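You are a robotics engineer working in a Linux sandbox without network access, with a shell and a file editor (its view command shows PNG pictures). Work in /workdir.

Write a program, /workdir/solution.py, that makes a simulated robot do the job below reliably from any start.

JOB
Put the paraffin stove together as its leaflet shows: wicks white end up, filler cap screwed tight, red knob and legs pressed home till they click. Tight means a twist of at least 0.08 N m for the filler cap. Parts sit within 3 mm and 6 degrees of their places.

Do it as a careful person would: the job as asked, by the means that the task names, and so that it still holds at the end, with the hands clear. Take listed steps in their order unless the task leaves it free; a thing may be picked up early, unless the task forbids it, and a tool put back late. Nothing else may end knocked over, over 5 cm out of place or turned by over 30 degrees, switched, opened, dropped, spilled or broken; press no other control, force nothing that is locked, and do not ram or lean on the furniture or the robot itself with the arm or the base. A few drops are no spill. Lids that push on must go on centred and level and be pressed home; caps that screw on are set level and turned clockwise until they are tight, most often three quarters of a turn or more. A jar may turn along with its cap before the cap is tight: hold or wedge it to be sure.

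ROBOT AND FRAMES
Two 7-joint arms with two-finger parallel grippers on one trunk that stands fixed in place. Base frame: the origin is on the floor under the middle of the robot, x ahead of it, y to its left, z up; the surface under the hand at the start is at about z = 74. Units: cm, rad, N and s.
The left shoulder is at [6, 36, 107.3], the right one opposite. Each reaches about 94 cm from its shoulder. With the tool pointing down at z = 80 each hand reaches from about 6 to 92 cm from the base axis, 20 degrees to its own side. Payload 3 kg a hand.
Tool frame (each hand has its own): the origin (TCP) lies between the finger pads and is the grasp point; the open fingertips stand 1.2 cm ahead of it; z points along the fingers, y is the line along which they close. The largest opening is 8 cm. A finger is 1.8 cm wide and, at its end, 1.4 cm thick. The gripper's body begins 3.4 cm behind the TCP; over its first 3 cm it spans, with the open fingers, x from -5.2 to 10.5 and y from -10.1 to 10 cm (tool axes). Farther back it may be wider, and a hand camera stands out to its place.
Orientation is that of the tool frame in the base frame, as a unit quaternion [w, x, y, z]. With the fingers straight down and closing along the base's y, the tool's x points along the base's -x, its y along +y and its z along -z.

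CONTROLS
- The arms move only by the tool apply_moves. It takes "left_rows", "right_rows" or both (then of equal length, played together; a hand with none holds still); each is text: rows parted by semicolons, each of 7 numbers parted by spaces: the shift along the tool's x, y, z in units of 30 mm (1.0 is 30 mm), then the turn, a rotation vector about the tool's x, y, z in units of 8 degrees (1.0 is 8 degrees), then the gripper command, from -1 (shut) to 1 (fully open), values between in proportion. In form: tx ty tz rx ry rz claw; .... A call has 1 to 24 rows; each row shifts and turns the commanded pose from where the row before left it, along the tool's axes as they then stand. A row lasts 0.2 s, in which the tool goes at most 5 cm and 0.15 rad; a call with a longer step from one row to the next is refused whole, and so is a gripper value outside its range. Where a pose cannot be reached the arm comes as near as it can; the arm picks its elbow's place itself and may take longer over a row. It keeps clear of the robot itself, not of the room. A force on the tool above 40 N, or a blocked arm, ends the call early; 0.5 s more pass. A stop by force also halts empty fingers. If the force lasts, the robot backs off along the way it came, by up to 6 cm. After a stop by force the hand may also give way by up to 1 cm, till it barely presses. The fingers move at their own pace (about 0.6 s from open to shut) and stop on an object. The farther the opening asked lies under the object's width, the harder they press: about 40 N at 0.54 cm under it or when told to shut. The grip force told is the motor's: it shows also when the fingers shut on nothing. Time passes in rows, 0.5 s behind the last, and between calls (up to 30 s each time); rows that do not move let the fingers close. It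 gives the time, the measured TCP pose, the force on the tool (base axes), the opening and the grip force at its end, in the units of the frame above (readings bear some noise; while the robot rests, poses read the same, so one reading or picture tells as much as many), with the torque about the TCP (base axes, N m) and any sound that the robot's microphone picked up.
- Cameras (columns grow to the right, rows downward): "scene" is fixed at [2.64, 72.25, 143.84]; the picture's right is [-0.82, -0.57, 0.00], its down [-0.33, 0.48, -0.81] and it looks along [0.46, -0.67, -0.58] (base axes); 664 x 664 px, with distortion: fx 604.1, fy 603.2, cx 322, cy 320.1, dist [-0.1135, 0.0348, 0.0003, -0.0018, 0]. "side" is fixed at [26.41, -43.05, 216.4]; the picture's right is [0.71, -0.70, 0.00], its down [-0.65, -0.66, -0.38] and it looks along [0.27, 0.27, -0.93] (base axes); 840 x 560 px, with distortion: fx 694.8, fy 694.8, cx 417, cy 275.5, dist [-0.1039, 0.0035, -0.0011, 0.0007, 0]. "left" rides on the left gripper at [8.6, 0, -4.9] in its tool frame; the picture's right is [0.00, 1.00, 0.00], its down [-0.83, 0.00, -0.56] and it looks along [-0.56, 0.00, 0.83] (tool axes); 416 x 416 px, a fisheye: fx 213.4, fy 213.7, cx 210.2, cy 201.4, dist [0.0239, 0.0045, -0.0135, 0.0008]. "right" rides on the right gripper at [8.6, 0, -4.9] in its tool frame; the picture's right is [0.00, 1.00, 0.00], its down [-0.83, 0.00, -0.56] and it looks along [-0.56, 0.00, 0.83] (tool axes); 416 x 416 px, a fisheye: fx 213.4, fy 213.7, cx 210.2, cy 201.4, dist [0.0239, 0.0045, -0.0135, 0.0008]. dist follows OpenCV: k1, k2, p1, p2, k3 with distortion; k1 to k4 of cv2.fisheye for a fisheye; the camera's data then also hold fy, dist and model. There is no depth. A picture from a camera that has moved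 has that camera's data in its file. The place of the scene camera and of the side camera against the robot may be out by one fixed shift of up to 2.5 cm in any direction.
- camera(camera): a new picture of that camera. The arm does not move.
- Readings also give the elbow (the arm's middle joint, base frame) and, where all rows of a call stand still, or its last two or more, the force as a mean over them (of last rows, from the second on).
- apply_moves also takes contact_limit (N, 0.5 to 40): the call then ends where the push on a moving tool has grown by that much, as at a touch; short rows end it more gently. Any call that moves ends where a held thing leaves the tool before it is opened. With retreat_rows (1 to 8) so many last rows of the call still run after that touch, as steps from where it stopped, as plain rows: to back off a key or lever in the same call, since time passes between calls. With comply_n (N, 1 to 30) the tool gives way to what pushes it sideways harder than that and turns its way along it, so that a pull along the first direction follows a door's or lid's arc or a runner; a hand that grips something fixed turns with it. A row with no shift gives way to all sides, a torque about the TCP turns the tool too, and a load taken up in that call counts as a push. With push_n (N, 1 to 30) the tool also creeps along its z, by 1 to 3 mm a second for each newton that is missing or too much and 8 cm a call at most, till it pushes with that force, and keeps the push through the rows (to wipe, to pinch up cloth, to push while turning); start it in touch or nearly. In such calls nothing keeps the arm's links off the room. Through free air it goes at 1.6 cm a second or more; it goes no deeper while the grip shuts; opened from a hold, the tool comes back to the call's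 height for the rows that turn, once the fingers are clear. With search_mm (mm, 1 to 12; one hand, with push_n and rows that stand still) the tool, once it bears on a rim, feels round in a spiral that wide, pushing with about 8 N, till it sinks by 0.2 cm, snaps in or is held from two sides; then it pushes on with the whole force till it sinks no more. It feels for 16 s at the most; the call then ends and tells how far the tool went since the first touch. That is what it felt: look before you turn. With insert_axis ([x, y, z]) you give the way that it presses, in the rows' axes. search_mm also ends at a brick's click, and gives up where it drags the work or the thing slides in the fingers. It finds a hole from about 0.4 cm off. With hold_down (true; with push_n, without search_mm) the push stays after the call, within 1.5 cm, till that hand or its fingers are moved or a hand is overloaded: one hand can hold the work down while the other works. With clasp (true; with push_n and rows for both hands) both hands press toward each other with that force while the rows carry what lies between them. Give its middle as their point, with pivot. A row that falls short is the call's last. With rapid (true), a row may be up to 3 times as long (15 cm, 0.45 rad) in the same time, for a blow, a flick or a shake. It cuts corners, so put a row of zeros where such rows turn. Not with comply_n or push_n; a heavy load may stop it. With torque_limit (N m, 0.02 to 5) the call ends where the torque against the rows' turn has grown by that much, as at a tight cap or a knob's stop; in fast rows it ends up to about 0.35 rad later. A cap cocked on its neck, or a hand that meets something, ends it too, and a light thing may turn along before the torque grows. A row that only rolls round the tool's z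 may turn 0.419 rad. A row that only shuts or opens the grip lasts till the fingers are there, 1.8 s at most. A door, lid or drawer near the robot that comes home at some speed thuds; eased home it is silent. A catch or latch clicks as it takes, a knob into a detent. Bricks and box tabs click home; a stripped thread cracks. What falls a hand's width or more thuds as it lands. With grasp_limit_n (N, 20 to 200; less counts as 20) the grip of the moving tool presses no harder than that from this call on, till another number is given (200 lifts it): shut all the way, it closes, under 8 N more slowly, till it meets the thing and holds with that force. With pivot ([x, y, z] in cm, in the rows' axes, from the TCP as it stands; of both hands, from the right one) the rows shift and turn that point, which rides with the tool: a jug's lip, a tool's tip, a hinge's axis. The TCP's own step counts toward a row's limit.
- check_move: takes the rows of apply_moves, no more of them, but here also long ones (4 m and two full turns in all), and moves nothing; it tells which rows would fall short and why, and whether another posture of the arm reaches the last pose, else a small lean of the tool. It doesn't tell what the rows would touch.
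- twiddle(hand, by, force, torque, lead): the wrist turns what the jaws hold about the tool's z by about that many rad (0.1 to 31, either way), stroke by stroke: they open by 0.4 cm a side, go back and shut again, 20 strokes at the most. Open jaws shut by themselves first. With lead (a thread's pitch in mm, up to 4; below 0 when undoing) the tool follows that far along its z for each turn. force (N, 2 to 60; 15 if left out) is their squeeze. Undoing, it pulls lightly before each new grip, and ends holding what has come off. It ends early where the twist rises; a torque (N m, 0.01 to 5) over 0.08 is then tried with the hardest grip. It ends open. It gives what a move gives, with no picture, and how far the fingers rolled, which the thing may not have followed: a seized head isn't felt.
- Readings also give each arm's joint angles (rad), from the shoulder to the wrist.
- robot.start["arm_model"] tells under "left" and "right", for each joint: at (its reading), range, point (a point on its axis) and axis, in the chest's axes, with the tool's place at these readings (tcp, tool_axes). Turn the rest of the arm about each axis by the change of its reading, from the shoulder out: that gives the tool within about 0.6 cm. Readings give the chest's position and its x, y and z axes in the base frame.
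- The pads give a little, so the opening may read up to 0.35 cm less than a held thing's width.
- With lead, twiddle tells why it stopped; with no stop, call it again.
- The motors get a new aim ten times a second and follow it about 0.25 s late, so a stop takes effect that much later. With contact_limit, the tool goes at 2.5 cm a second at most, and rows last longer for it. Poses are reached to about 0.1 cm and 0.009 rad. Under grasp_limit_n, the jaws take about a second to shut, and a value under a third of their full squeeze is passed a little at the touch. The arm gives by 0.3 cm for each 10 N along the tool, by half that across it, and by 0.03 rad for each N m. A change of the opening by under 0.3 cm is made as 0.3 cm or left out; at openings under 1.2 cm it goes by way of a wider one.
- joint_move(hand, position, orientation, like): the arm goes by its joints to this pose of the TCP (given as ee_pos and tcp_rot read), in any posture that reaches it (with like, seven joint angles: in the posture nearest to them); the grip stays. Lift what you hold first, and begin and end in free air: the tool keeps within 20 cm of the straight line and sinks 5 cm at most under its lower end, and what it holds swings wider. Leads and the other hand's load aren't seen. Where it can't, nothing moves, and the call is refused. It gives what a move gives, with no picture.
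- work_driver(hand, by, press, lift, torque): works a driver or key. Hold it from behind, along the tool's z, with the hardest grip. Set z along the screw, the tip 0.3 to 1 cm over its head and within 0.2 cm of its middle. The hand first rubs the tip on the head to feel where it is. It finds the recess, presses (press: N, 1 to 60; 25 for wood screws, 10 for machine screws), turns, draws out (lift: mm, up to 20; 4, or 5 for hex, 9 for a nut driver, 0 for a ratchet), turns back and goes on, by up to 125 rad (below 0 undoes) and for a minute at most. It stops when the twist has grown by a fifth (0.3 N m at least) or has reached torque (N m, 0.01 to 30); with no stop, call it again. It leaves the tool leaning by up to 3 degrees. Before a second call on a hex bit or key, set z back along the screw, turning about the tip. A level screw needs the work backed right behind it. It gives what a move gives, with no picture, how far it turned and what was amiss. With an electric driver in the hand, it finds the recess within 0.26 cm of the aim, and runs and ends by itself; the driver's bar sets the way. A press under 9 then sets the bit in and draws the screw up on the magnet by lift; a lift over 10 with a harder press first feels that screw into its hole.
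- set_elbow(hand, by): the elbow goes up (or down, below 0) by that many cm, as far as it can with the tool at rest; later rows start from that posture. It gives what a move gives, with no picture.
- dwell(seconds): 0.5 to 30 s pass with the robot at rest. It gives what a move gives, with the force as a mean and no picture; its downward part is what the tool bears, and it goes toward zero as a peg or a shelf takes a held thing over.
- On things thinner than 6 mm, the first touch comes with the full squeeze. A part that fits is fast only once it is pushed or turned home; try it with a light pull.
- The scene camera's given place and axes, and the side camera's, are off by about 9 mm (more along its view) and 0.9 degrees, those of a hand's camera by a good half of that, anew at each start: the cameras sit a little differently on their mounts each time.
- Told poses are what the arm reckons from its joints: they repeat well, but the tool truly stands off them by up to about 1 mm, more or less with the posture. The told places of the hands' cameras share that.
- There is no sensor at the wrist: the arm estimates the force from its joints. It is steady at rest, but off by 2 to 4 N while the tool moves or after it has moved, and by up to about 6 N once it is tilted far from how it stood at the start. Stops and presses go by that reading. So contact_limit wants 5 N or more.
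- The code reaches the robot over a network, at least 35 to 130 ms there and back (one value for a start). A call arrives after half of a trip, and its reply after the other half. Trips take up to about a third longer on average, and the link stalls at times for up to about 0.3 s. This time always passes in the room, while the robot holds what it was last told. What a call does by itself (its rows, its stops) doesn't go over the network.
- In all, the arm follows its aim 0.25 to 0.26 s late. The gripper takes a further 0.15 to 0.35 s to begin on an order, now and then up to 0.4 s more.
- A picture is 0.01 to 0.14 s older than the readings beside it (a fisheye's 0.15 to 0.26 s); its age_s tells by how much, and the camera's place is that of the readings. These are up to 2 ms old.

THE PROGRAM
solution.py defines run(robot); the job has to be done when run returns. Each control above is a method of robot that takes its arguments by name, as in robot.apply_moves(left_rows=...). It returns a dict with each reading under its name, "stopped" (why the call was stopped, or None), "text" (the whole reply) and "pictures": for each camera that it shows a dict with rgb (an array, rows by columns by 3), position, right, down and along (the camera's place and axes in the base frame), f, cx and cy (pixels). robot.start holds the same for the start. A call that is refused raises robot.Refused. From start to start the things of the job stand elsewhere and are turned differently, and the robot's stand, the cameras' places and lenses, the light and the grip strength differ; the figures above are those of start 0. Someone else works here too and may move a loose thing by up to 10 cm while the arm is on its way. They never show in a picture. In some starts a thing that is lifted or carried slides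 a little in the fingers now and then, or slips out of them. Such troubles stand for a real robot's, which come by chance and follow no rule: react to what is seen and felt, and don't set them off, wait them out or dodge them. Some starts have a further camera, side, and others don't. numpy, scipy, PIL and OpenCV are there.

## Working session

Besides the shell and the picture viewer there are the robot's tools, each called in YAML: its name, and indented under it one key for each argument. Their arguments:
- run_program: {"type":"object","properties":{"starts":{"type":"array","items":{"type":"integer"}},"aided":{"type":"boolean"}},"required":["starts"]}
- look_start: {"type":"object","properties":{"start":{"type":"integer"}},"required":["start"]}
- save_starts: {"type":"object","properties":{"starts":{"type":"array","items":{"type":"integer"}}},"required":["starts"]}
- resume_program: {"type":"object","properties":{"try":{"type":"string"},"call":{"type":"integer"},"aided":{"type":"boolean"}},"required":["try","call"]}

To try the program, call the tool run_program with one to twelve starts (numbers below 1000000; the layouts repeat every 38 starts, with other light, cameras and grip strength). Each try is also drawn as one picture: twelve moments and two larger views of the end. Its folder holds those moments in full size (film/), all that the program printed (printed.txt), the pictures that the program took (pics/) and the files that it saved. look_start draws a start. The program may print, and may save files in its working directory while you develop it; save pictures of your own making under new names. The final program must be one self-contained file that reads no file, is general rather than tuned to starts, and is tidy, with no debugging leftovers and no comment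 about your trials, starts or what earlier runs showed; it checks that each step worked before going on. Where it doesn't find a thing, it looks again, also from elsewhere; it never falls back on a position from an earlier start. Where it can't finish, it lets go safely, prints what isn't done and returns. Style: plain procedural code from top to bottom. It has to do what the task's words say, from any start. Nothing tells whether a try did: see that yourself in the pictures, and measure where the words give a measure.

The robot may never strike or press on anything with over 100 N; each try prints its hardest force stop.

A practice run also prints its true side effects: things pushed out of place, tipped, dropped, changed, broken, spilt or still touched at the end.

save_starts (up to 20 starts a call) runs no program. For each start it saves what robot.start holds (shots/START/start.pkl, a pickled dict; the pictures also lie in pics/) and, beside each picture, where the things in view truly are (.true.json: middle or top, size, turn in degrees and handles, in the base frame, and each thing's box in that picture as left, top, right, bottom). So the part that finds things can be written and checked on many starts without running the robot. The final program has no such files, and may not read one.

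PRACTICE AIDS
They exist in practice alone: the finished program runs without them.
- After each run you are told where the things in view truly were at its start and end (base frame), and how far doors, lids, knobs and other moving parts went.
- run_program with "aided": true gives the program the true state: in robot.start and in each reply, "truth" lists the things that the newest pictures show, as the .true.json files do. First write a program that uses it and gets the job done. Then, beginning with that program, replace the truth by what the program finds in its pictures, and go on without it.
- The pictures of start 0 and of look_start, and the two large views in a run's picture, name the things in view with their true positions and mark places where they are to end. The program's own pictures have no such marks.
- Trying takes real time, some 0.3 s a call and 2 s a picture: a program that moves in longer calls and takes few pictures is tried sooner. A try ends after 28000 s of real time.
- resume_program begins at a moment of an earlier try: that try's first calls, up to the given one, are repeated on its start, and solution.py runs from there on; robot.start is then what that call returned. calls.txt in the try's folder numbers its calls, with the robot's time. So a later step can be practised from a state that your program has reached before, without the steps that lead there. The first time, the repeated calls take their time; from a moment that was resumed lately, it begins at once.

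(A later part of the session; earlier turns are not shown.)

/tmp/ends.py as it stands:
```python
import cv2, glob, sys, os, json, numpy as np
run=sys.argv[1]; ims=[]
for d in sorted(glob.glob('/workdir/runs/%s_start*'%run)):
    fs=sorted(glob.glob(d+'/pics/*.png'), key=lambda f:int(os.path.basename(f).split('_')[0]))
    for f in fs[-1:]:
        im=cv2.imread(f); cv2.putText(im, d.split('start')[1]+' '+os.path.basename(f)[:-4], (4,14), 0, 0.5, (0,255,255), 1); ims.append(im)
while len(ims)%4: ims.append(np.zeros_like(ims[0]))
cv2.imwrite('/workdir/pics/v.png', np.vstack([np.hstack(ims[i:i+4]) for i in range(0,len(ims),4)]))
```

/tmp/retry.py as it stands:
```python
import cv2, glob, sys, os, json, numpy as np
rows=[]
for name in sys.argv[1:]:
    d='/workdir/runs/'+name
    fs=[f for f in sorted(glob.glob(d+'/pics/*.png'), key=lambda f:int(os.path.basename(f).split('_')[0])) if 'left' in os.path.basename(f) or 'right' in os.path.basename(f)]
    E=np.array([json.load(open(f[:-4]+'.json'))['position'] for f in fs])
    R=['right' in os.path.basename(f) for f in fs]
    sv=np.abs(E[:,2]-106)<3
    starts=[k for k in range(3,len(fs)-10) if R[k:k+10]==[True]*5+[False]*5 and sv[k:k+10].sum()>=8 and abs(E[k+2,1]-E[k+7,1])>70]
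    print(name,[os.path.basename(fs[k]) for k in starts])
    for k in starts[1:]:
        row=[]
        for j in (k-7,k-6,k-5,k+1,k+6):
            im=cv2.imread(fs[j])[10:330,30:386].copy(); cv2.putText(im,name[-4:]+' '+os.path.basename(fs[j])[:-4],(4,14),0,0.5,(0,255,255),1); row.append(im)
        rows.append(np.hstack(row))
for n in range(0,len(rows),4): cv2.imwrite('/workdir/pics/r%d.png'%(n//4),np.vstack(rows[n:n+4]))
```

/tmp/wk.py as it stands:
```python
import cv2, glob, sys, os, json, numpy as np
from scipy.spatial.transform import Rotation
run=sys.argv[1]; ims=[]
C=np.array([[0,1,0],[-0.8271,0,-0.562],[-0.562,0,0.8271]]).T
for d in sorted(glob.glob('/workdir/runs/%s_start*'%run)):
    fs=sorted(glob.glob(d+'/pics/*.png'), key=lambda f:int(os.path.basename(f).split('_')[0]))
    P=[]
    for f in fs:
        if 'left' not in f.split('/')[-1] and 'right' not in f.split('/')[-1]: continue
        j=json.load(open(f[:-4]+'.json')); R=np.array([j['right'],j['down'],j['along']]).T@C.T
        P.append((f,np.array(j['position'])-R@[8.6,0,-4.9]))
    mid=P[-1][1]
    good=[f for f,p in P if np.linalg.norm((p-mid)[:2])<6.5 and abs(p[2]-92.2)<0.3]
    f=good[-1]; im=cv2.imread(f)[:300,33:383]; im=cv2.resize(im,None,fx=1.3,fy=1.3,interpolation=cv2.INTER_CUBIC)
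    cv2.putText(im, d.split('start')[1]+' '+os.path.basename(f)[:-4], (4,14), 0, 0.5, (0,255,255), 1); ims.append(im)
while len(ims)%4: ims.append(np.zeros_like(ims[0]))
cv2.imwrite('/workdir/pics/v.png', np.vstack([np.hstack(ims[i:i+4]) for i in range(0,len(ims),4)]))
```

run_program:
  starts: [2103,2104,2105,2106,2107,2108,2109,2110,2111,2112,2113,2114]

```text
start 2103: the program ran to its end; ended at 1474 s after 688 calls; force stops 0; side effects: none; picture: runs/068_start2103/film.png
truly, at the start (base frame, cm): stove tank middle [44.9, 10.4, 79.1], turned -90.0 degrees; wick middle [35.8, -7.1, 77.5], turned -90.0 degrees; wick middle [35.8, -11.1, 77.5], turned -90.0 degrees; wick middle [35.8, -15.1, 77.5], turned -90.0 degrees; wick middle [35.7, -19.1, 77.5], turned -90.0 degrees; wick middle [40.8, -7.1, 77.5], turned -90.0 degrees; wick middle [40.8, -11.1, 77.5], turned -90.0 degrees; wick middle [40.8, -15.1, 77.5], turned -90.0 degrees; heat shield middle [61.8, -32.3, 79.5], turned -48.0 degrees; wick middle [40.7, -19.1, 77.5], turned -90.0 degrees; inner flame sleeve middle [40.5, -25.1, 79.5], turned 162.0 degrees; outer flame sleeve middle [50.3, -11.5, 79.3], turned 23.0 degrees; pan support middle [60.1, 46.3, 76.5], turned 106.0 degrees; stove leg middle [36.6, 43.9, 81.5], turned -90.0 degrees; stove leg middle [36.5, 38.4, 81.5], turned -90.0 degrees; filler cap middle [35.6, 27.0, 76.1], turned -120.0 degrees
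truly, at the end (base frame, cm): stove tank middle [44.9, 10.3, 79.1], turned -90.0 degrees; wick middle [43.4, 14.0, 83.9], turned 16.0 degrees; wick middle [41.3, 11.8, 83.9], turned -45.0 degrees; wick middle [41.3, 8.9, 83.9], turned -59.0 degrees; wick middle [43.3, 6.7, 83.9], turned -23.0 degrees; wick middle [46.4, 13.9, 83.9], turned -107.0 degrees; wick middle [48.5, 11.8, 83.9], turned -12.0 degrees; wick middle [48.5, 8.8, 83.9], turned -46.0 degrees; heat shield middle [44.8, 10.3, 86.3], turned -9.0 degrees; wick middle [46.4, 6.7, 83.9], turned -71.0 degrees; inner flame sleeve middle [44.9, 10.3, 85.9], turned -175.0 degrees; outer flame sleeve middle [44.9, 10.4, 85.7], turned 58.0 degrees; pan support middle [44.9, 10.3, 92.9], turned 30.0 degrees; stove leg middle [35.7, 10.4, 86.7], turned -56.0 degrees; stove leg middle [49.5, 18.3, 86.7], turned -158.0 degrees; filler cap middle [38.3, 2.6, 81.3], turned -143.0 degrees
Trying again: the filler cap is not where it was
The stove is put together.

start 2104: the program ran to its end; ended at 1404 s after 634 calls; force stops 0; side effects: none; picture: runs/068_start2104/film.png
truly, at the start (base frame, cm): stove tank middle [61.0, 3.2, 79.1], turned -90.0 degrees; wick middle [52.2, -14.4, 77.5], turned -90.0 degrees; wick middle [52.2, -18.4, 77.5], turned -90.0 degrees; wick middle [52.2, -22.4, 77.5], turned -90.0 degrees; wick middle [52.3, -26.4, 77.5], turned -90.0 degrees; wick middle [57.2, -14.4, 77.5], turned -90.0 degrees; wick middle [57.2, -18.4, 77.5], turned -90.0 degrees; wick middle [57.2, -22.4, 77.5], turned -90.0 degrees; heat shield middle [77.4, -32.5, 80.0], turned -114.0 degrees; wick middle [57.3, -26.4, 77.5], turned -90.0 degrees; inner flame sleeve middle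 [58.7, -36.5, 79.5], turned -172.0 degrees; outer flame sleeve middle [74.7, -15.2, 79.3], turned -90.0 degrees; pan support middle [68.8, 29.4, 76.6], turned -13.0 degrees; stove leg middle [52.3, 36.6, 81.5], turned -90.0 degrees; stove leg middle [52.3, 31.1, 81.5], turned -90.0 degrees; filler cap middle [62.5, 47.7, 75.5], turned -1.0 degrees
truly, at the end (base frame, cm): stove tank middle [61.0, 3.1, 79.1], turned -90.0 degrees; wick middle [59.5, 6.7, 83.9], turned -123.0 degrees; wick middle [57.4, 4.6, 83.9], turned -73.0 degrees; wick middle [57.4, 1.6, 83.9], turned -77.0 degrees; wick middle [59.5, -0.5, 83.9], turned -14.0 degrees; wick middle [62.5, 6.7, 83.9], turned -81.0 degrees; wick middle [64.6, 4.6, 83.9], turned -66.0 degrees; wick middle [64.6, 1.6, 83.9], turned -65.0 degrees; heat shield middle [60.9, 3.1, 86.3], turned -84.0 degrees; wick middle [62.5, -0.5, 83.9], turned -63.0 degrees; inner flame sleeve middle [61.1, 3.1, 85.9], turned -140.0 degrees; outer flame sleeve middle [61.1, 3.1, 85.7], turned -84.0 degrees; pan support middle [61.0, 3.1, 92.9], turned -90.0 degrees; stove leg middle [51.8, 3.1, 86.7], turned -50.0 degrees; stove leg middle [65.6, 11.1, 86.7], turned -152.0 degrees; filler cap middle [54.5, -4.7, 81.4], turned 72.0 degrees
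The stove is put together.

start 2105: the program ran to its end; ended at 1578 s after 730 calls; force stops 0; side effects: none; picture: runs/068_start2105/film.png
truly, at the start (base frame, cm): stove tank middle [67.9, 6.4, 79.1], turned -88.0 degrees; wick middle [59.6, -11.4, 77.5], turned -88.0 degrees; wick middle [59.8, -15.4, 77.5], turned -88.0 degrees; wick middle [59.9, -19.4, 77.5], turned -88.0 degrees; wick middle [60.1, -23.4, 77.5], turned -88.0 degrees; wick middle [64.6, -11.2, 77.5], turned -88.0 degrees; wick middle [64.8, -15.2, 77.5], turned -88.0 degrees; wick middle [64.9, -19.2, 77.5], turned -88.0 degrees; heat shield middle [84.0, -27.4, 80.0], turned -91.0 degrees; wick middle [65.1, -23.2, 77.5], turned -88.0 degrees; inner flame sleeve middle [60.3, -35.3, 79.5], turned -22.0 degrees; outer flame sleeve middle [82.1, -11.5, 79.3], turned -88.0 degrees; pan support middle [80.0, 34.2, 76.6], turned -85.0 degrees; stove leg middle [58.0, 39.5, 81.5], turned -88.0 degrees; stove leg middle [58.2, 34.1, 81.5], turned -88.0 degrees; filler cap middle [52.2, 39.1, 75.5], turned -84.0 degrees
truly, at the end (base frame, cm): stove tank middle [67.9, 6.4, 79.1], turned -88.0 degrees; wick middle [66.3, 9.9, 83.9], turned -123.0 degrees; wick middle [64.3, 7.7, 83.9], turned -71.0 degrees; wick middle [64.4, 4.7, 83.9], turned -71.0 degrees; wick middle [66.5, 2.7, 83.9], turned 5.0 degrees; wick middle [69.3, 10.0, 83.9], turned -75.0 degrees; wick middle [71.4, 8.0, 83.9], turned -102.0 degrees; wick middle [71.6, 5.0, 83.9], turned -95.0 degrees; heat shield middle [67.9, 6.4, 86.3], turned -76.0 degrees; wick middle [69.5, 2.9, 83.9], turned -53.0 degrees; inner flame sleeve middle [68.0, 6.4, 85.9], turned 10.0 degrees; outer flame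 sleeve middle [68.0, 6.4, 85.7], turned -90.0 degrees; pan support middle [67.9, 6.4, 92.9], turned -88.0 degrees; stove leg middle [58.7, 6.0, 86.7], turned -43.0 degrees; stove leg middle [72.2, 14.5, 86.7], turned -148.0 degrees; filler cap middle [61.7, -1.7, 81.3], turned -102.0 degrees
Trying again: the filler cap is not where it was
The stove is put together.

start 2106: the program ran to its end; ended at 1358 s after 638 calls; force stops 0; side effects: none; picture: runs/068_start2106/film.png
truly, at the start (base frame, cm): stove tank middle [50.6, -3.2, 79.1], turned -93.0 degrees; wick middle [40.6, -20.2, 77.5], turned -93.0 degrees; wick middle [40.4, -24.2, 77.5], turned -93.0 degrees; wick middle [40.2, -28.2, 77.5], turned -93.0 degrees; wick middle [40.0, -32.2, 77.5], turned -93.0 degrees; wick middle [45.6, -20.5, 77.5], turned -93.0 degrees; wick middle [45.4, -24.4, 77.5], turned -93.0 degrees; wick middle [45.2, -28.4, 77.5], turned -93.0 degrees; heat shield middle [64.0, -44.5, 79.7], turned 30.0 degrees; wick middle [45.0, -32.4, 77.5], turned -93.0 degrees; inner flame sleeve middle [46.6, -41.1, 79.5], turned 117.0 degrees; outer flame sleeve middle [63.1, -22.4, 79.3], turned -93.0 degrees; pan support middle [64.3, 30.0, 76.6], turned -68.0 degrees; stove leg middle [43.9, 30.7, 81.5], turned -93.0 degrees; stove leg middle [43.6, 25.2, 81.5], turned -93.0 degrees; filler cap middle [54.4, 12.4, 76.1], turned -47.0 degrees
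truly, at the end (base frame, cm): stove tank middle [50.6, -3.2, 79.1], turned -93.0 degrees; wick middle [49.3, 0.4, 83.9], turned -1.0 degrees; wick middle [47.1, -1.5, 83.9], turned -69.0 degrees; wick middle [46.9, -4.6, 83.9], turned -78.0 degrees; wick middle [48.9, -6.8, 83.9], turned -33.0 degrees; wick middle [52.3, 0.3, 83.9], turned -70.0 degrees; wick middle [54.3, -2.0, 83.9], turned -78.0 degrees; wick middle [54.1, -5.0, 83.9], turned -72.0 degrees; heat shield middle [50.5, -3.3, 86.3], turned 71.0 degrees; wick middle [51.9, -6.9, 83.9], turned -71.0 degrees; inner flame sleeve middle [50.6, -3.3, 85.9], turned 160.0 degrees; outer flame sleeve middle [50.6, -3.3, 85.7], turned -115.0 degrees; pan support middle [50.6, -3.2, 92.9], turned -93.0 degrees; stove leg middle [41.4, -2.7, 86.7], turned 152.0 degrees; stove leg middle [55.6, 4.5, 86.7], turned -145.0 degrees; filler cap middle [43.6, -10.7, 81.4], turned -30.0 degrees
Trying again: stopped in row 6 (right hand): the held thing left the tool; the commanded pose is now the measured one
The stove is put together.

start 2107: the program ran to its end; ended at 1464 s after 705 calls; force stops 0; side effects: none; picture: runs/068_start2107/film.png
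truly, at the start (base frame, cm): stove tank middle [74.2, -7.5, 79.1], turned 90.0 degrees; wick middle [57.9, -26.8, 77.5], turned -89.0 degrees; wick middle [58.0, -30.8, 77.5], turned -89.0 degrees; wick middle [58.0, -34.8, 77.5], turned -89.0 degrees; wick middle [58.1, -38.8, 77.5], turned -89.0 degrees; wick middle [62.9, -26.7, 77.5], turned -89.0 degrees; wick middle [63.0, -30.7, 77.5], turned -89.0 degrees; wick middle [63.0, -34.7, 77.5], turned -89.0 degrees; heat shield middle [78.1, -50.3, 79.9], turned 98.0 degrees; wick middle [63.1, -38.7, 77.5], turned -89.0 degrees; inner flame sleeve middle [69.8, -34.2, 79.5], turned 34.0 degrees; outer flame sleeve middle [84.5, -31.1, 79.3], turned -57.0 degrees; pan support middle [77.0, 22.9, 76.6], turned -178.0 degrees; stove leg middle [57.5, 24.2, 81.5], turned -89.0 degrees; stove leg middle [57.6, 18.7, 81.5], turned -89.0 degrees; filler cap middle [57.9, 14.7, 76.1], turned 23.0 degrees
truly, at the end (base frame, cm): stove tank middle [71.6, -4.8, 79.1], turned 98.0 degrees; wick middle [69.7, -1.5, 83.9], turned -75.0 degrees; wick middle [67.8, -3.8, 83.9], turned -54.0 degrees; wick middle [68.3, -6.8, 83.9], turned -66.0 degrees; wick middle [70.7, -8.6, 83.9], turned -123.0 degrees; wick middle [72.6, -1.0, 83.9], turned -100.0 degrees; wick middle [74.9, -2.8, 83.9], turned -65.0 degrees; wick middle [75.4, -5.8, 83.9], turned -62.0 degrees; heat shield middle [71.6, -4.9, 86.3], turned 129.0 degrees; wick middle [73.7, -8.2, 83.9], turned -102.0 degrees; inner flame sleeve middle [71.7, -4.8, 85.9], turned 44.0 degrees; outer flame sleeve middle [71.7, -4.8, 85.7], turned -39.0 degrees; pan support middle [71.6, -4.8, 92.9], turned 98.0 degrees; stove leg middle [80.7, -3.5, 86.7], turned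 -162.0 degrees; stove leg middle [65.9, 2.4, 86.7], turned -87.0 degrees; filler cap middle [77.0, 3.9, 81.4], turned -21.0 degrees
Trying again: the heat shield is not where it was
The stove is put together.

start 2108: the program ran to its end; ended at 1344 s after 626 calls; force stops 0; side effects: none; picture: runs/068_start2108/film.png
truly, at the start (base frame, cm): stove tank middle [58.4, -1.7, 79.1], turned -93.0 degrees; wick middle [48.5, -18.7, 77.5], turned -93.0 degrees; wick middle [48.3, -22.7, 77.5], turned -93.0 degrees; wick middle [48.1, -26.7, 77.5], turned -93.0 degrees; wick middle [47.9, -30.7, 77.5], turned -93.0 degrees; wick middle [53.5, -19.0, 77.5], turned -93.0 degrees; wick middle [53.3, -23.0, 77.5], turned -93.0 degrees; wick middle [53.1, -27.0, 77.5], turned -93.0 degrees; heat shield middle [69.6, -42.6, 80.0], turned 132.0 degrees; wick middle [52.9, -31.0, 77.5], turned -93.0 degrees; inner flame sleeve middle [54.8, -37.5, 79.5], turned 6.0 degrees; outer flame sleeve middle [70.9, -20.9, 79.3], turned -93.0 degrees; pan support middle [71.0, 35.3, 76.6], turned 26.0 degrees; stove leg middle [51.7, 32.2, 81.5], turned -93.0 degrees; stove leg middle [51.4, 26.7, 81.5], turned -93.0 degrees; filler cap middle [47.1, 27.6, 76.1], turned -100.0 degrees
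truly, at the end (base frame, cm): stove tank middle [58.5, -1.7, 79.1], turned -93.0 degrees; wick middle [57.2, 2.0, 83.9], turned -127.0 degrees; wick middle [54.9, -0.1, 83.9], turned -104.0 degrees; wick middle [54.8, -3.0, 83.9], turned -87.0 degrees; wick middle [56.8, -5.2, 83.9], turned 53.0 degrees; wick middle [60.1, 1.8, 83.9], turned -77.0 degrees; wick middle [62.2, -0.4, 83.9], turned -71.0 degrees; wick middle [62.0, -3.4, 83.9], turned -70.0 degrees; heat shield middle [58.4, -1.7, 86.3], turned 166.0 degrees; wick middle [59.8, -5.4, 83.9], turned -142.0 degrees; inner flame sleeve middle [58.5, -1.7, 85.9], turned 62.0 degrees; outer flame sleeve middle [58.5, -1.7, 85.7], turned -76.0 degrees; pan support middle [58.5, -1.7, 93.0], turned 27.0 degrees; stove leg middle [49.3, -1.2, 86.7], turned -54.0 degrees; stove leg middle [63.5, 6.0, 86.7], turned -146.0 degrees; filler cap middle [51.5, -9.2, 81.4], turned -33.0 degrees
The stove is put together.

start 2109: the program ran to its end; ended at 1266 s after 597 calls; force stops 0; side effects: none; picture: runs/068_start2109/film.png
truly, at the start (base frame, cm): stove tank middle [52.6, 1.9, 79.1], turned -91.0 degrees; wick middle [43.4, -15.5, 77.5], turned -91.0 degrees; wick middle [43.4, -19.5, 77.5], turned -91.0 degrees; wick middle [43.3, -23.5, 77.5], turned -91.0 degrees; wick middle [43.3, -27.5, 77.5], turned -91.0 degrees; wick middle [48.4, -15.6, 77.5], turned -91.0 degrees; wick middle [48.4, -19.6, 77.5], turned -91.0 degrees; wick middle [48.3, -23.6, 77.5], turned -91.0 degrees; heat shield middle [65.0, -35.8, 80.0], turned 74.0 degrees; wick middle [48.3, -27.6, 77.5], turned -91.0 degrees; inner flame sleeve middle [47.9, -48.1, 76.8], turned 178.0 degrees;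 outer flame sleeve middle [65.9, -16.8, 79.3], turned -91.0 degrees; pan support middle [65.0, 32.1, 76.6], turned 30.0 degrees; stove leg middle [44.5, 35.5, 81.5], turned -91.0 degrees; stove leg middle [44.4, 30.0, 81.5], turned -91.0 degrees; filler cap middle [45.3, 46.6, 74.9], turned 180.0 degrees
truly, at the end (base frame, cm): stove tank middle [52.6, 1.8, 79.1], turned -90.0 degrees; wick middle [51.1, 5.4, 83.9], turned 9.0 degrees; wick middle [49.0, 3.3, 83.9], turned -61.0 degrees; wick middle [49.0, 0.3, 83.9], turned -77.0 degrees; wick middle [51.1, -1.8, 83.9], turned -30.0 degrees; wick middle [54.1, 5.4, 83.9], turned -76.0 degrees; wick middle [56.2, 3.2, 83.9], turned -70.0 degrees; wick middle [56.2, 0.3, 83.9], turned -69.0 degrees; heat shield middle [52.5, 1.8, 86.3], turned 108.0 degrees; wick middle [54.1, -1.8, 83.9], turned -51.0 degrees; inner flame sleeve middle [52.7, 1.7, 85.9], turned -110.0 degrees; outer flame sleeve middle [52.6, 1.8, 85.7], turned -76.0 degrees; pan support middle [52.6, 1.8, 92.9], turned 30.0 degrees; stove leg middle [43.4, 1.9, 86.7], turned -44.0 degrees; stove leg middle [57.2, 9.7, 86.7], turned -147.0 degrees; filler cap middle [46.0, -6.0, 81.4], turned -51.0 degrees
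The stove is put together.

start 2110: the program ran to its end; ended at 1262 s after 619 calls; force stops 0; side effects: none; picture: runs/068_start2110/film.png
truly, at the start (base frame, cm): stove tank middle [65.5, -10.6, 79.1], turned -93.0 degrees; wick middle [55.5, -27.5, 77.5], turned -93.0 degrees; wick middle [55.3, -31.5, 77.5], turned -93.0 degrees; wick middle [55.1, -35.5, 77.5], turned -93.0 degrees; wick middle [54.9, -39.5, 77.5], turned -93.0 degrees; wick middle [60.5, -27.8, 77.5], turned -93.0 degrees; wick middle [60.3, -31.8, 77.5], turned -93.0 degrees; wick middle [60.1, -35.8, 77.5], turned -93.0 degrees; heat shield middle [77.9, -47.7, 80.0], turned -13.0 degrees; wick middle [59.9, -39.8, 77.5], turned -93.0 degrees; inner flame sleeve middle [52.2, -48.6, 79.5], turned -152.0 degrees; outer flame sleeve middle [86.1, -25.8, 79.1], turned 104.0 degrees; pan support middle [77.5, 19.8, 76.6], turned -76.0 degrees; stove leg middle [58.9, 23.3, 81.5], turned -93.0 degrees; stove leg middle [58.6, 17.9, 81.5], turned -93.0 degrees; filler cap middle [52.5, 10.0, 75.6], turned 176.0 degrees
truly, at the end (base frame, cm): stove tank middle [65.6, -10.6, 79.1], turned -93.0 degrees; wick middle [64.2, -6.9, 83.9], turned -114.0 degrees; wick middle [62.0, -8.9, 83.9], turned -77.0 degrees; wick middle [67.2, -7.1, 83.9], turned -78.0 degrees; wick middle [69.3, -9.3, 83.9], turned -57.0 degrees; wick middle [69.1, -12.3, 83.9], turned -71.0 degrees; heat shield middle [65.5, -10.6, 86.3], turned 17.0 degrees; wick middle [66.9, -14.3, 83.9], turned -35.0 degrees; inner flame sleeve middle [65.6, -10.5, 85.9], turned -113.0 degrees; outer flame sleeve middle [65.6, -10.6, 85.7], turned 134.0 degrees; pan support middle [65.6,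 -10.6, 92.9], turned -93.0 degrees; stove leg middle [56.4, -10.1, 86.7], turned -50.0 degrees; stove leg middle [70.6, -2.9, 86.7], turned -142.0 degrees; filler cap middle [58.6, -18.1, 81.4], turned -139.0 degrees; stove leg middle [69.7, -18.8, 86.7], turned -66.0 degrees; red knob middle [59.4, -2.5, 81.8], turned -24.0 degrees
The stove is put together.

start 2111: the program ran to its end; ended at 1178 s after 573 calls; force stops 0; side effects: none; picture: runs/068_start2111/film.png
truly, at the start (base frame, cm): stove tank middle [59.6, 1.0, 79.1], turned -90.0 degrees; wick middle [50.7, -16.6, 77.5], turned -90.0 degrees; wick middle [50.7, -20.6, 77.5], turned -90.0 degrees; wick middle [50.8, -24.6, 77.5], turned -90.0 degrees; wick middle [50.8, -28.6, 77.5], turned -90.0 degrees; wick middle [55.7, -16.6, 77.5], turned -90.0 degrees; wick middle [55.7, -20.6, 77.5], turned -90.0 degrees; wick middle [55.8, -24.6, 77.5], turned -90.0 degrees; heat shield middle [76.5, -34.2, 80.0], turned -66.0 degrees; wick middle [55.8, -28.6, 77.5], turned -90.0 degrees; inner flame sleeve middle [51.0, -41.8, 79.5], turned 38.0 degrees; outer flame sleeve middle [81.7, -16.4, 79.0], turned -93.0 degrees; pan support middle [67.3, 41.0, 76.6], turned 110.0 degrees; stove leg middle [50.8, 34.4, 81.5], turned -90.0 degrees; stove leg middle [50.9, 28.9, 81.5], turned -90.0 degrees; filler cap middle [49.8, 47.2, 74.9], turned 108.0 degrees
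truly, at the end (base frame, cm): stove tank middle [59.6, 0.9, 79.1], turned -89.0 degrees; wick middle [58.1, 4.5, 83.9], turned -114.0 degrees; wick middle [56.0, 2.4, 83.9], turned -79.0 degrees; wick middle [56.0, -0.6, 83.9], turned -74.0 degrees; wick middle [58.2, -2.7, 83.9], turned -3.0 degrees; wick middle [61.1, 4.5, 83.9], turned -77.0 degrees; wick middle [63.2, 2.4, 83.9], turned -90.0 degrees; wick middle [63.2, -0.5, 83.9], turned -70.0 degrees; heat shield middle [59.6, 0.9, 86.3], turned -44.0 degrees; wick middle [61.2, -2.7, 83.9], turned -54.0 degrees; inner flame sleeve middle [59.7, 0.9, 85.9], turned 75.0 degrees; outer flame sleeve middle [59.6, 0.9, 85.7], turned -115.0 degrees; pan support middle [59.6, 0.9, 92.9], turned 31.0 degrees; stove leg middle [50.4, 0.8, 86.7], turned -52.0 degrees; stove leg middle [64.1, 8.9, 86.7], turned -151.0 degrees; filler cap middle [53.1, -7.0, 81.4], turned 59.0 degrees
The stove is put together.

start 2112: the program ran to its end; ended at 1397 s after 666 calls; force stops 0; side effects: none; picture: runs/068_start2112/film.png
truly, at the start (base frame, cm): stove tank middle [62.1, 14.8, 79.1], turned 174.0 degrees; wick middle [41.3, -5.1, 77.5], turned -94.0 degrees; wick middle [41.0, -9.1, 77.5], turned -94.0 degrees; wick middle [40.7, -13.1, 77.5], turned -94.0 degrees; wick middle [40.5, -17.1, 77.5], turned -94.0 degrees; wick middle [46.3, -5.5, 77.5], turned -94.0 degrees; wick middle [46.0, -9.5, 77.5], turned -94.0 degrees; wick middle [45.7, -13.4, 77.5], turned -94.0 degrees; heat shield middle [66.2, -30.2, 79.6], turned 9.0 degrees; wick middle [45.4, -17.4, 77.5], turned -94.0 degrees; inner flame sleeve middle [42.5, -30.6, 79.5], turned -110.0 degrees; outer flame sleeve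 middle [58.7, -7.2, 79.3], turned 135.0 degrees; pan support middle [68.8, 45.9, 76.6], turned -105.0 degrees; stove leg middle [45.5, 45.7, 81.5], turned -94.0 degrees; stove leg middle [45.1, 40.2, 81.5], turned -94.0 degrees; filler cap middle [38.9, 9.2, 76.1], turned -91.0 degrees
truly, at the end (base frame, cm): stove tank middle [62.1, 14.8, 79.1], turned 175.0 degrees; wick middle [61.0, 18.5, 83.9], turned -49.0 degrees; wick middle [65.5, 12.9, 83.9], turned -67.0 degrees; wick middle [58.3, 13.6, 83.9], turned -55.0 degrees; wick middle [60.3, 11.3, 83.9], turned -34.0 degrees; wick middle [63.9, 18.2, 83.9], turned -109.0 degrees; wick middle [65.8, 15.9, 83.9], turned -40.0 degrees; wick middle [58.6, 16.6, 83.9], turned -83.0 degrees; heat shield middle [62.1, 14.7, 86.3], turned 39.0 degrees; wick middle [63.2, 11.0, 83.9], turned -83.0 degrees; inner flame sleeve middle [62.1, 14.7, 85.9], turned -36.0 degrees; outer flame sleeve middle [62.1, 14.7, 85.7], turned 146.0 degrees; pan support middle [62.0, 14.8, 93.0], turned 175.0 degrees; stove leg middle [69.6, 9.4, 86.7], turned -79.0 degrees; stove leg middle [63.0, 23.9, 86.7], turned -119.0 degrees; filler cap middle [54.9, 22.0, 81.3], turned -84.0 degrees
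Trying again: stopped in row 7 (right hand): the held thing left the tool; the commanded pose is now the measured one
The stove is put together.

start 2113: the program ran to its end; ended at 1290 s after 616 calls; force stops 0; side effects: none; picture: runs/068_start2113/film.png
truly, at the start (base frame, cm): stove tank middle [67.7, -1.8, 79.1], turned 84.0 degrees; wick middle [55.7, -22.3, 77.5], turned -87.0 degrees; wick middle [55.9, -26.3, 77.5], turned -87.0 degrees; wick middle [56.1, -30.3, 77.5], turned -87.0 degrees; wick middle [56.4, -34.3, 77.5], turned -87.0 degrees; wick middle [60.7, -22.0, 77.5], turned -87.0 degrees; wick middle [60.9, -26.0, 77.5], turned -87.0 degrees; wick middle [61.1, -30.0, 77.5], turned -87.0 degrees; heat shield middle [78.9, -45.4, 80.0], turned -175.0 degrees; wick middle [61.4, -34.0, 77.5], turned -87.0 degrees; inner flame sleeve middle [63.6, -53.8, 76.8], turned -174.0 degrees; outer flame sleeve middle [71.5, -27.1, 79.3], turned 18.0 degrees; pan support middle [71.9, 34.9, 76.6], turned -150.0 degrees; stove leg middle [53.2, 28.6, 81.5], turned -87.0 degrees; stove leg middle [53.5, 23.1, 81.5], turned -87.0 degrees; filler cap middle [70.7, 16.9, 76.1], turned -40.0 degrees
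truly, at the end (base frame, cm): stove tank middle [67.8, -1.8, 79.1], turned 84.0 degrees; wick middle [66.6, 2.0, 83.9], turned -100.0 degrees; wick middle [64.3, 0.1, 83.9], turned -60.0 degrees; wick middle [65.9, -5.2, 83.9], turned 1.0 degrees; wick middle [69.6, 1.7, 83.9], turned 14.0 degrees; wick middle [71.5, -0.7, 83.9], turned -38.0 degrees; wick middle [71.2, -3.6, 83.9], turned -58.0 degrees; heat shield middle [67.8, -1.8, 86.3], turned -150.0 degrees; wick middle [68.9, -5.5, 83.9], turned -58.0 degrees; inner flame sleeve middle [67.8, -1.8, 85.9], turned 34.0 degrees; outer flame sleeve middle [67.8, -1.8, 85.7], turned 26.0 degrees; pan support middle [67.7, -1.8, 92.9], turned -156.0 degrees; stove leg middle [76.9, -2.7, 86.7], turned -17.0 degrees; stove leg middle [64.0, 6.6, 86.7], turned -96.0 degrees; filler cap middle [75.1, 5.3, 81.4], turned -86.0 degrees; stove leg middle [62.3, -9.2, 86.7], turned -156.0 degrees
The stove is put together.

start 2114: the program ran to its end; ended at 1318 s after 624 calls; force stops 0; side effects: none; picture: runs/068_start2114/film.png
truly, at the start (base frame, cm): stove tank middle [66.0, 2.9, 79.1], turned -93.0 degrees; wick middle [56.2, -14.2, 77.5], turned -93.0 degrees; wick middle [56.0, -18.2, 77.5], turned -93.0 degrees; wick middle [55.8, -22.2, 77.5], turned -93.0 degrees; wick middle [55.6, -26.2, 77.5], turned -93.0 degrees; wick middle [61.2, -14.4, 77.5], turned -93.0 degrees; wick middle [61.0, -18.4, 77.5], turned -93.0 degrees; wick middle [60.8, -22.4, 77.5], turned -93.0 degrees; heat shield middle [76.1, -34.4, 80.0], turned -104.0 degrees; wick middle [60.6, -26.4, 77.5], turned -93.0 degrees; inner flame sleeve middle [51.8, -33.3, 79.5], turned 120.0 degrees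; outer flame sleeve middle [78.6, -16.2, 79.3], turned -93.0 degrees; pan support middle [79.9, 36.4, 76.6], turned -152.0 degrees; stove leg middle [59.1, 36.7, 81.5], turned -93.0 degrees; stove leg middle [58.8, 31.3, 81.5], turned -93.0 degrees; filler cap middle [60.6, 26.4, 76.1], turned -142.0 degrees
truly, at the end (base frame, cm): stove tank middle [66.0, 2.8, 79.1], turned -93.0 degrees; wick middle [64.7, 6.5, 83.9], turned -126.0 degrees; wick middle [62.5, 4.5, 83.9], turned -78.0 degrees; wick middle [62.3, 1.5, 83.9], turned -48.0 degrees; wick middle [67.7, 6.3, 83.9], turned -86.0 degrees; wick middle [69.6, 4.2, 83.9], turned -75.0 degrees; wick middle [69.5, 1.2, 83.9], turned -89.0 degrees; heat shield middle [66.0, 2.8, 86.3], turned -74.0 degrees; wick middle [67.3, -0.8, 83.9], turned -15.0 degrees; inner flame sleeve middle [66.1, 2.8, 85.9], turned 146.0 degrees; outer flame sleeve middle [66.0, 2.8, 85.7], turned -83.0 degrees; pan support middle [66.0, 2.8, 92.9], turned 147.0 degrees; stove leg middle [56.8, 3.3, 86.7], turned -47.0 degrees; stove leg middle [71.0, 10.6, 86.7], turned -153.0 degrees; filler cap middle [59.1, -4.7, 81.4], turned 150.0 degrees; stove leg middle [70.2, -5.3, 86.7], turned -130.0 degrees
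Trying again: the outer sleeve is not where it was
The stove is put together.
```

```bash
cd /workdir; cmp solution.py /tmp/final_068.py && cmp solution.py runs/068_start2103/solution.py && echo "file is the one that ran"; python3 /tmp/ends.py 068; cp pics/v.png pics/ends068.png; python3 /tmp/wk.py 068; cp pics/v.png pics/wicks068.png; python3 /tmp/retry.py 068_start2103 068_start2105 068_start2106 068_start2107 068_start2112 068_start2114
```

```text
file is the one that ran
068_start2103 ['037_right.png', '115_right.png']
068_start2105 ['037_right.png', '102_right.png']
068_start2106 ['037_right.png', '484_right.png']
068_start2107 ['037_right.png', '108_right.png', '556_right.png']
068_start2112 ['037_right.png', '445_right.png']
068_start2114 ['037_right.png', '467_right.png']
```

View /workdir/pics/ends068.png

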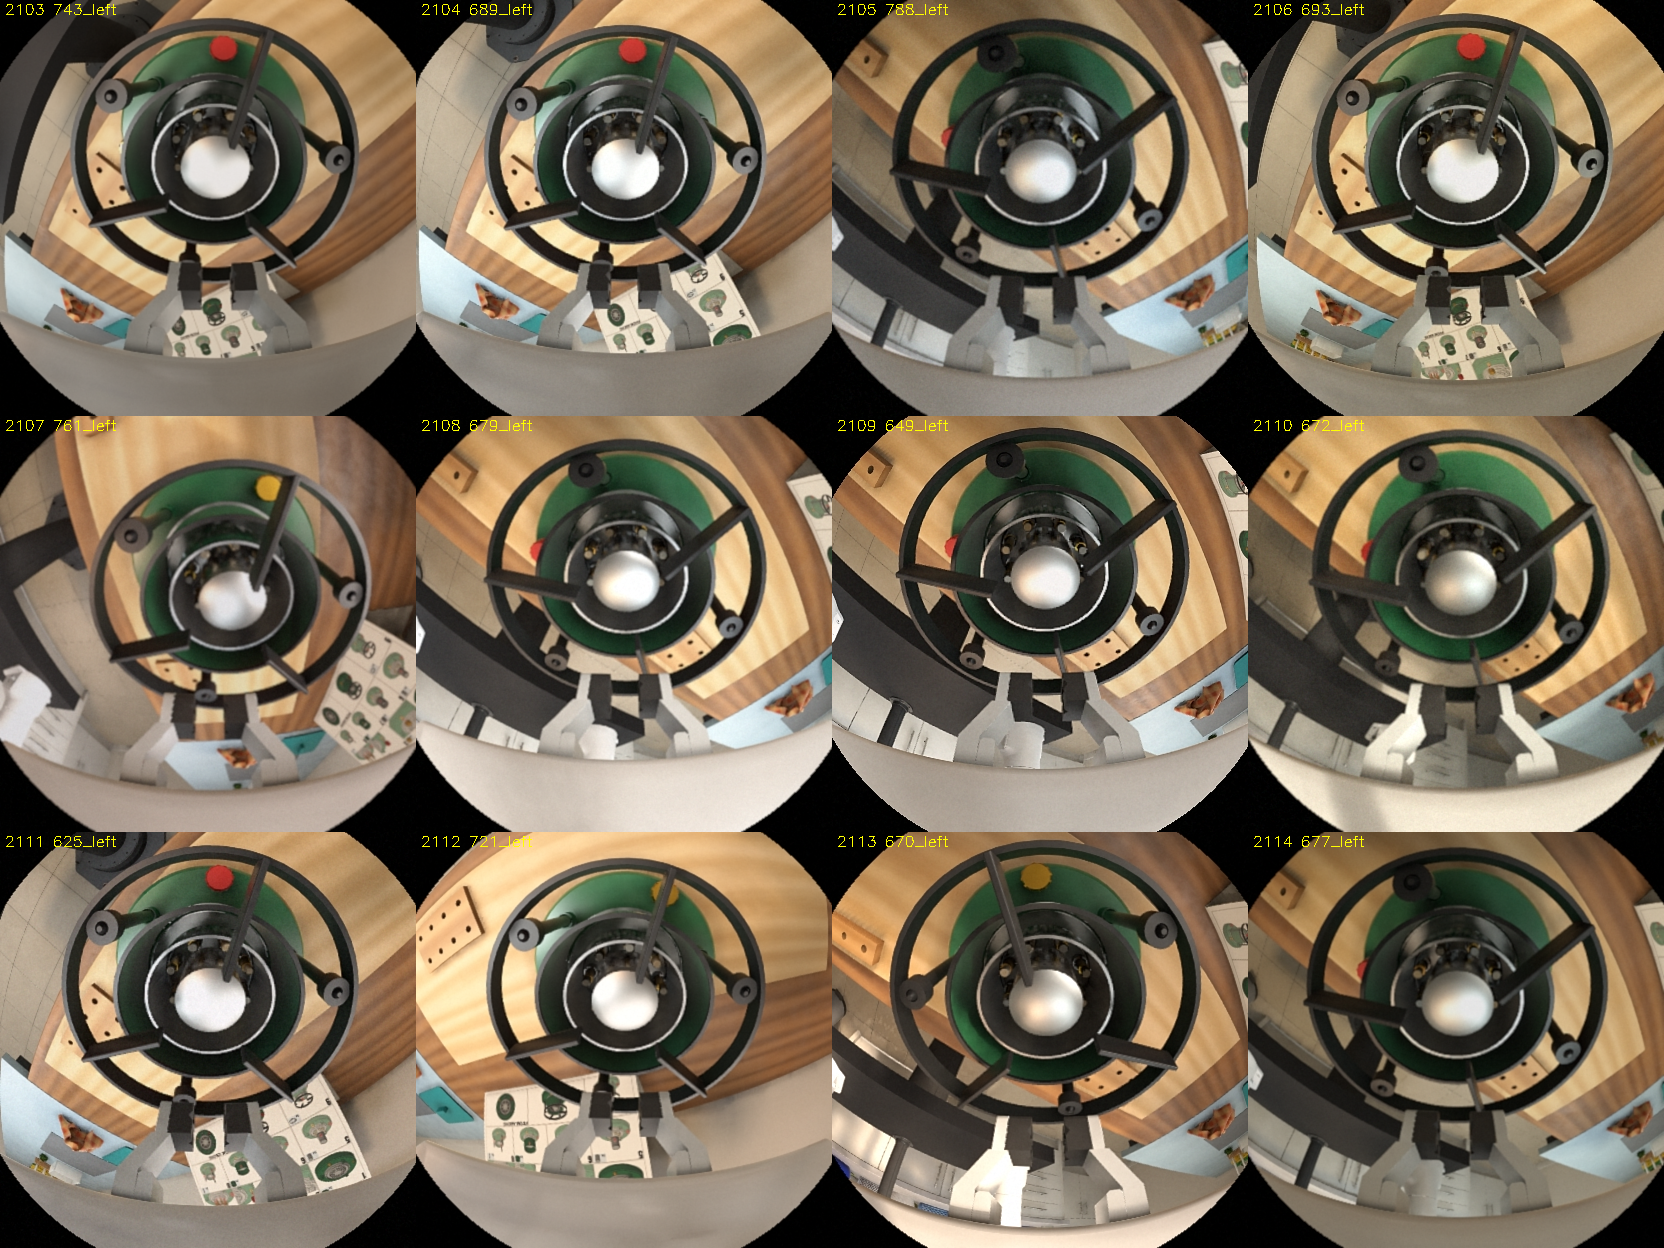

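View /workdir/pics/wicks068.png

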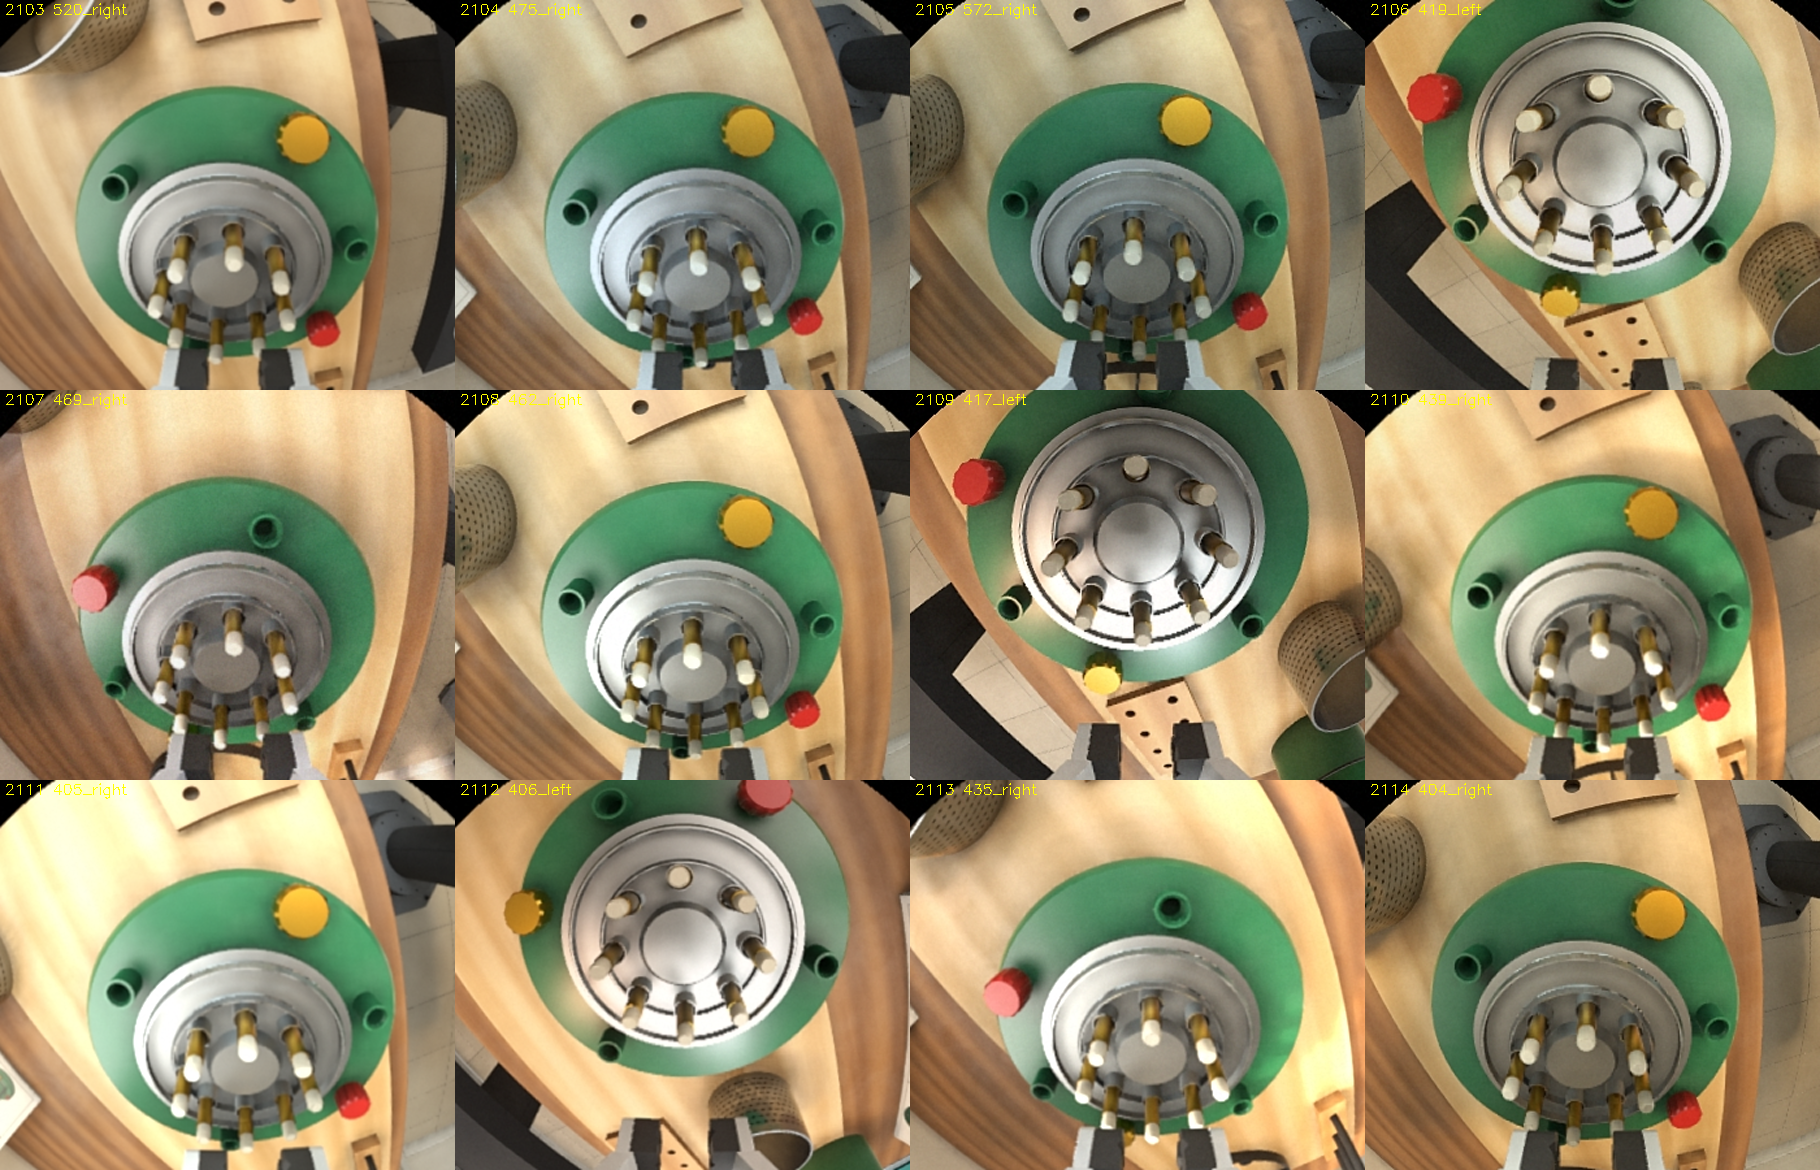

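```bash
cd /workdir; cmp solution.py /tmp/final_068.py && echo same; wc -l solution.py; ls; ls pics | tail -20; grep -n "open(\|imwrite\|imread\|pickle\|truth" solution.py | head
```

```text
same
2278 solution.py
__pycache__
ba0.py
blk.py
blkv.py
build.sh
dev.py
dims.py
dr.py
ed.py
ev.py
final.py
geo0.pkl
geo0.py
hh.py
hs.py
jj.py
knobs.py
lg.sh
mode.txt
mont.py
ok.py
pics
pl.py
reg.py
rs.sh
runs
shots
sm.py
solution.py
src
st.py
start0
syn.py
syn2.py
t1.py
t2.py
t3.py
t4.py
tab.py
tab2.py
tab3.py
vis0.py
ends068.png
r0.png
r1.png
v.png
v2.png
wicks068.png
1453:def lies_open(name, pose, solids):
1480:        plan = lies_open(name, target, solids) and workable(name, source, found, 3.0)
```

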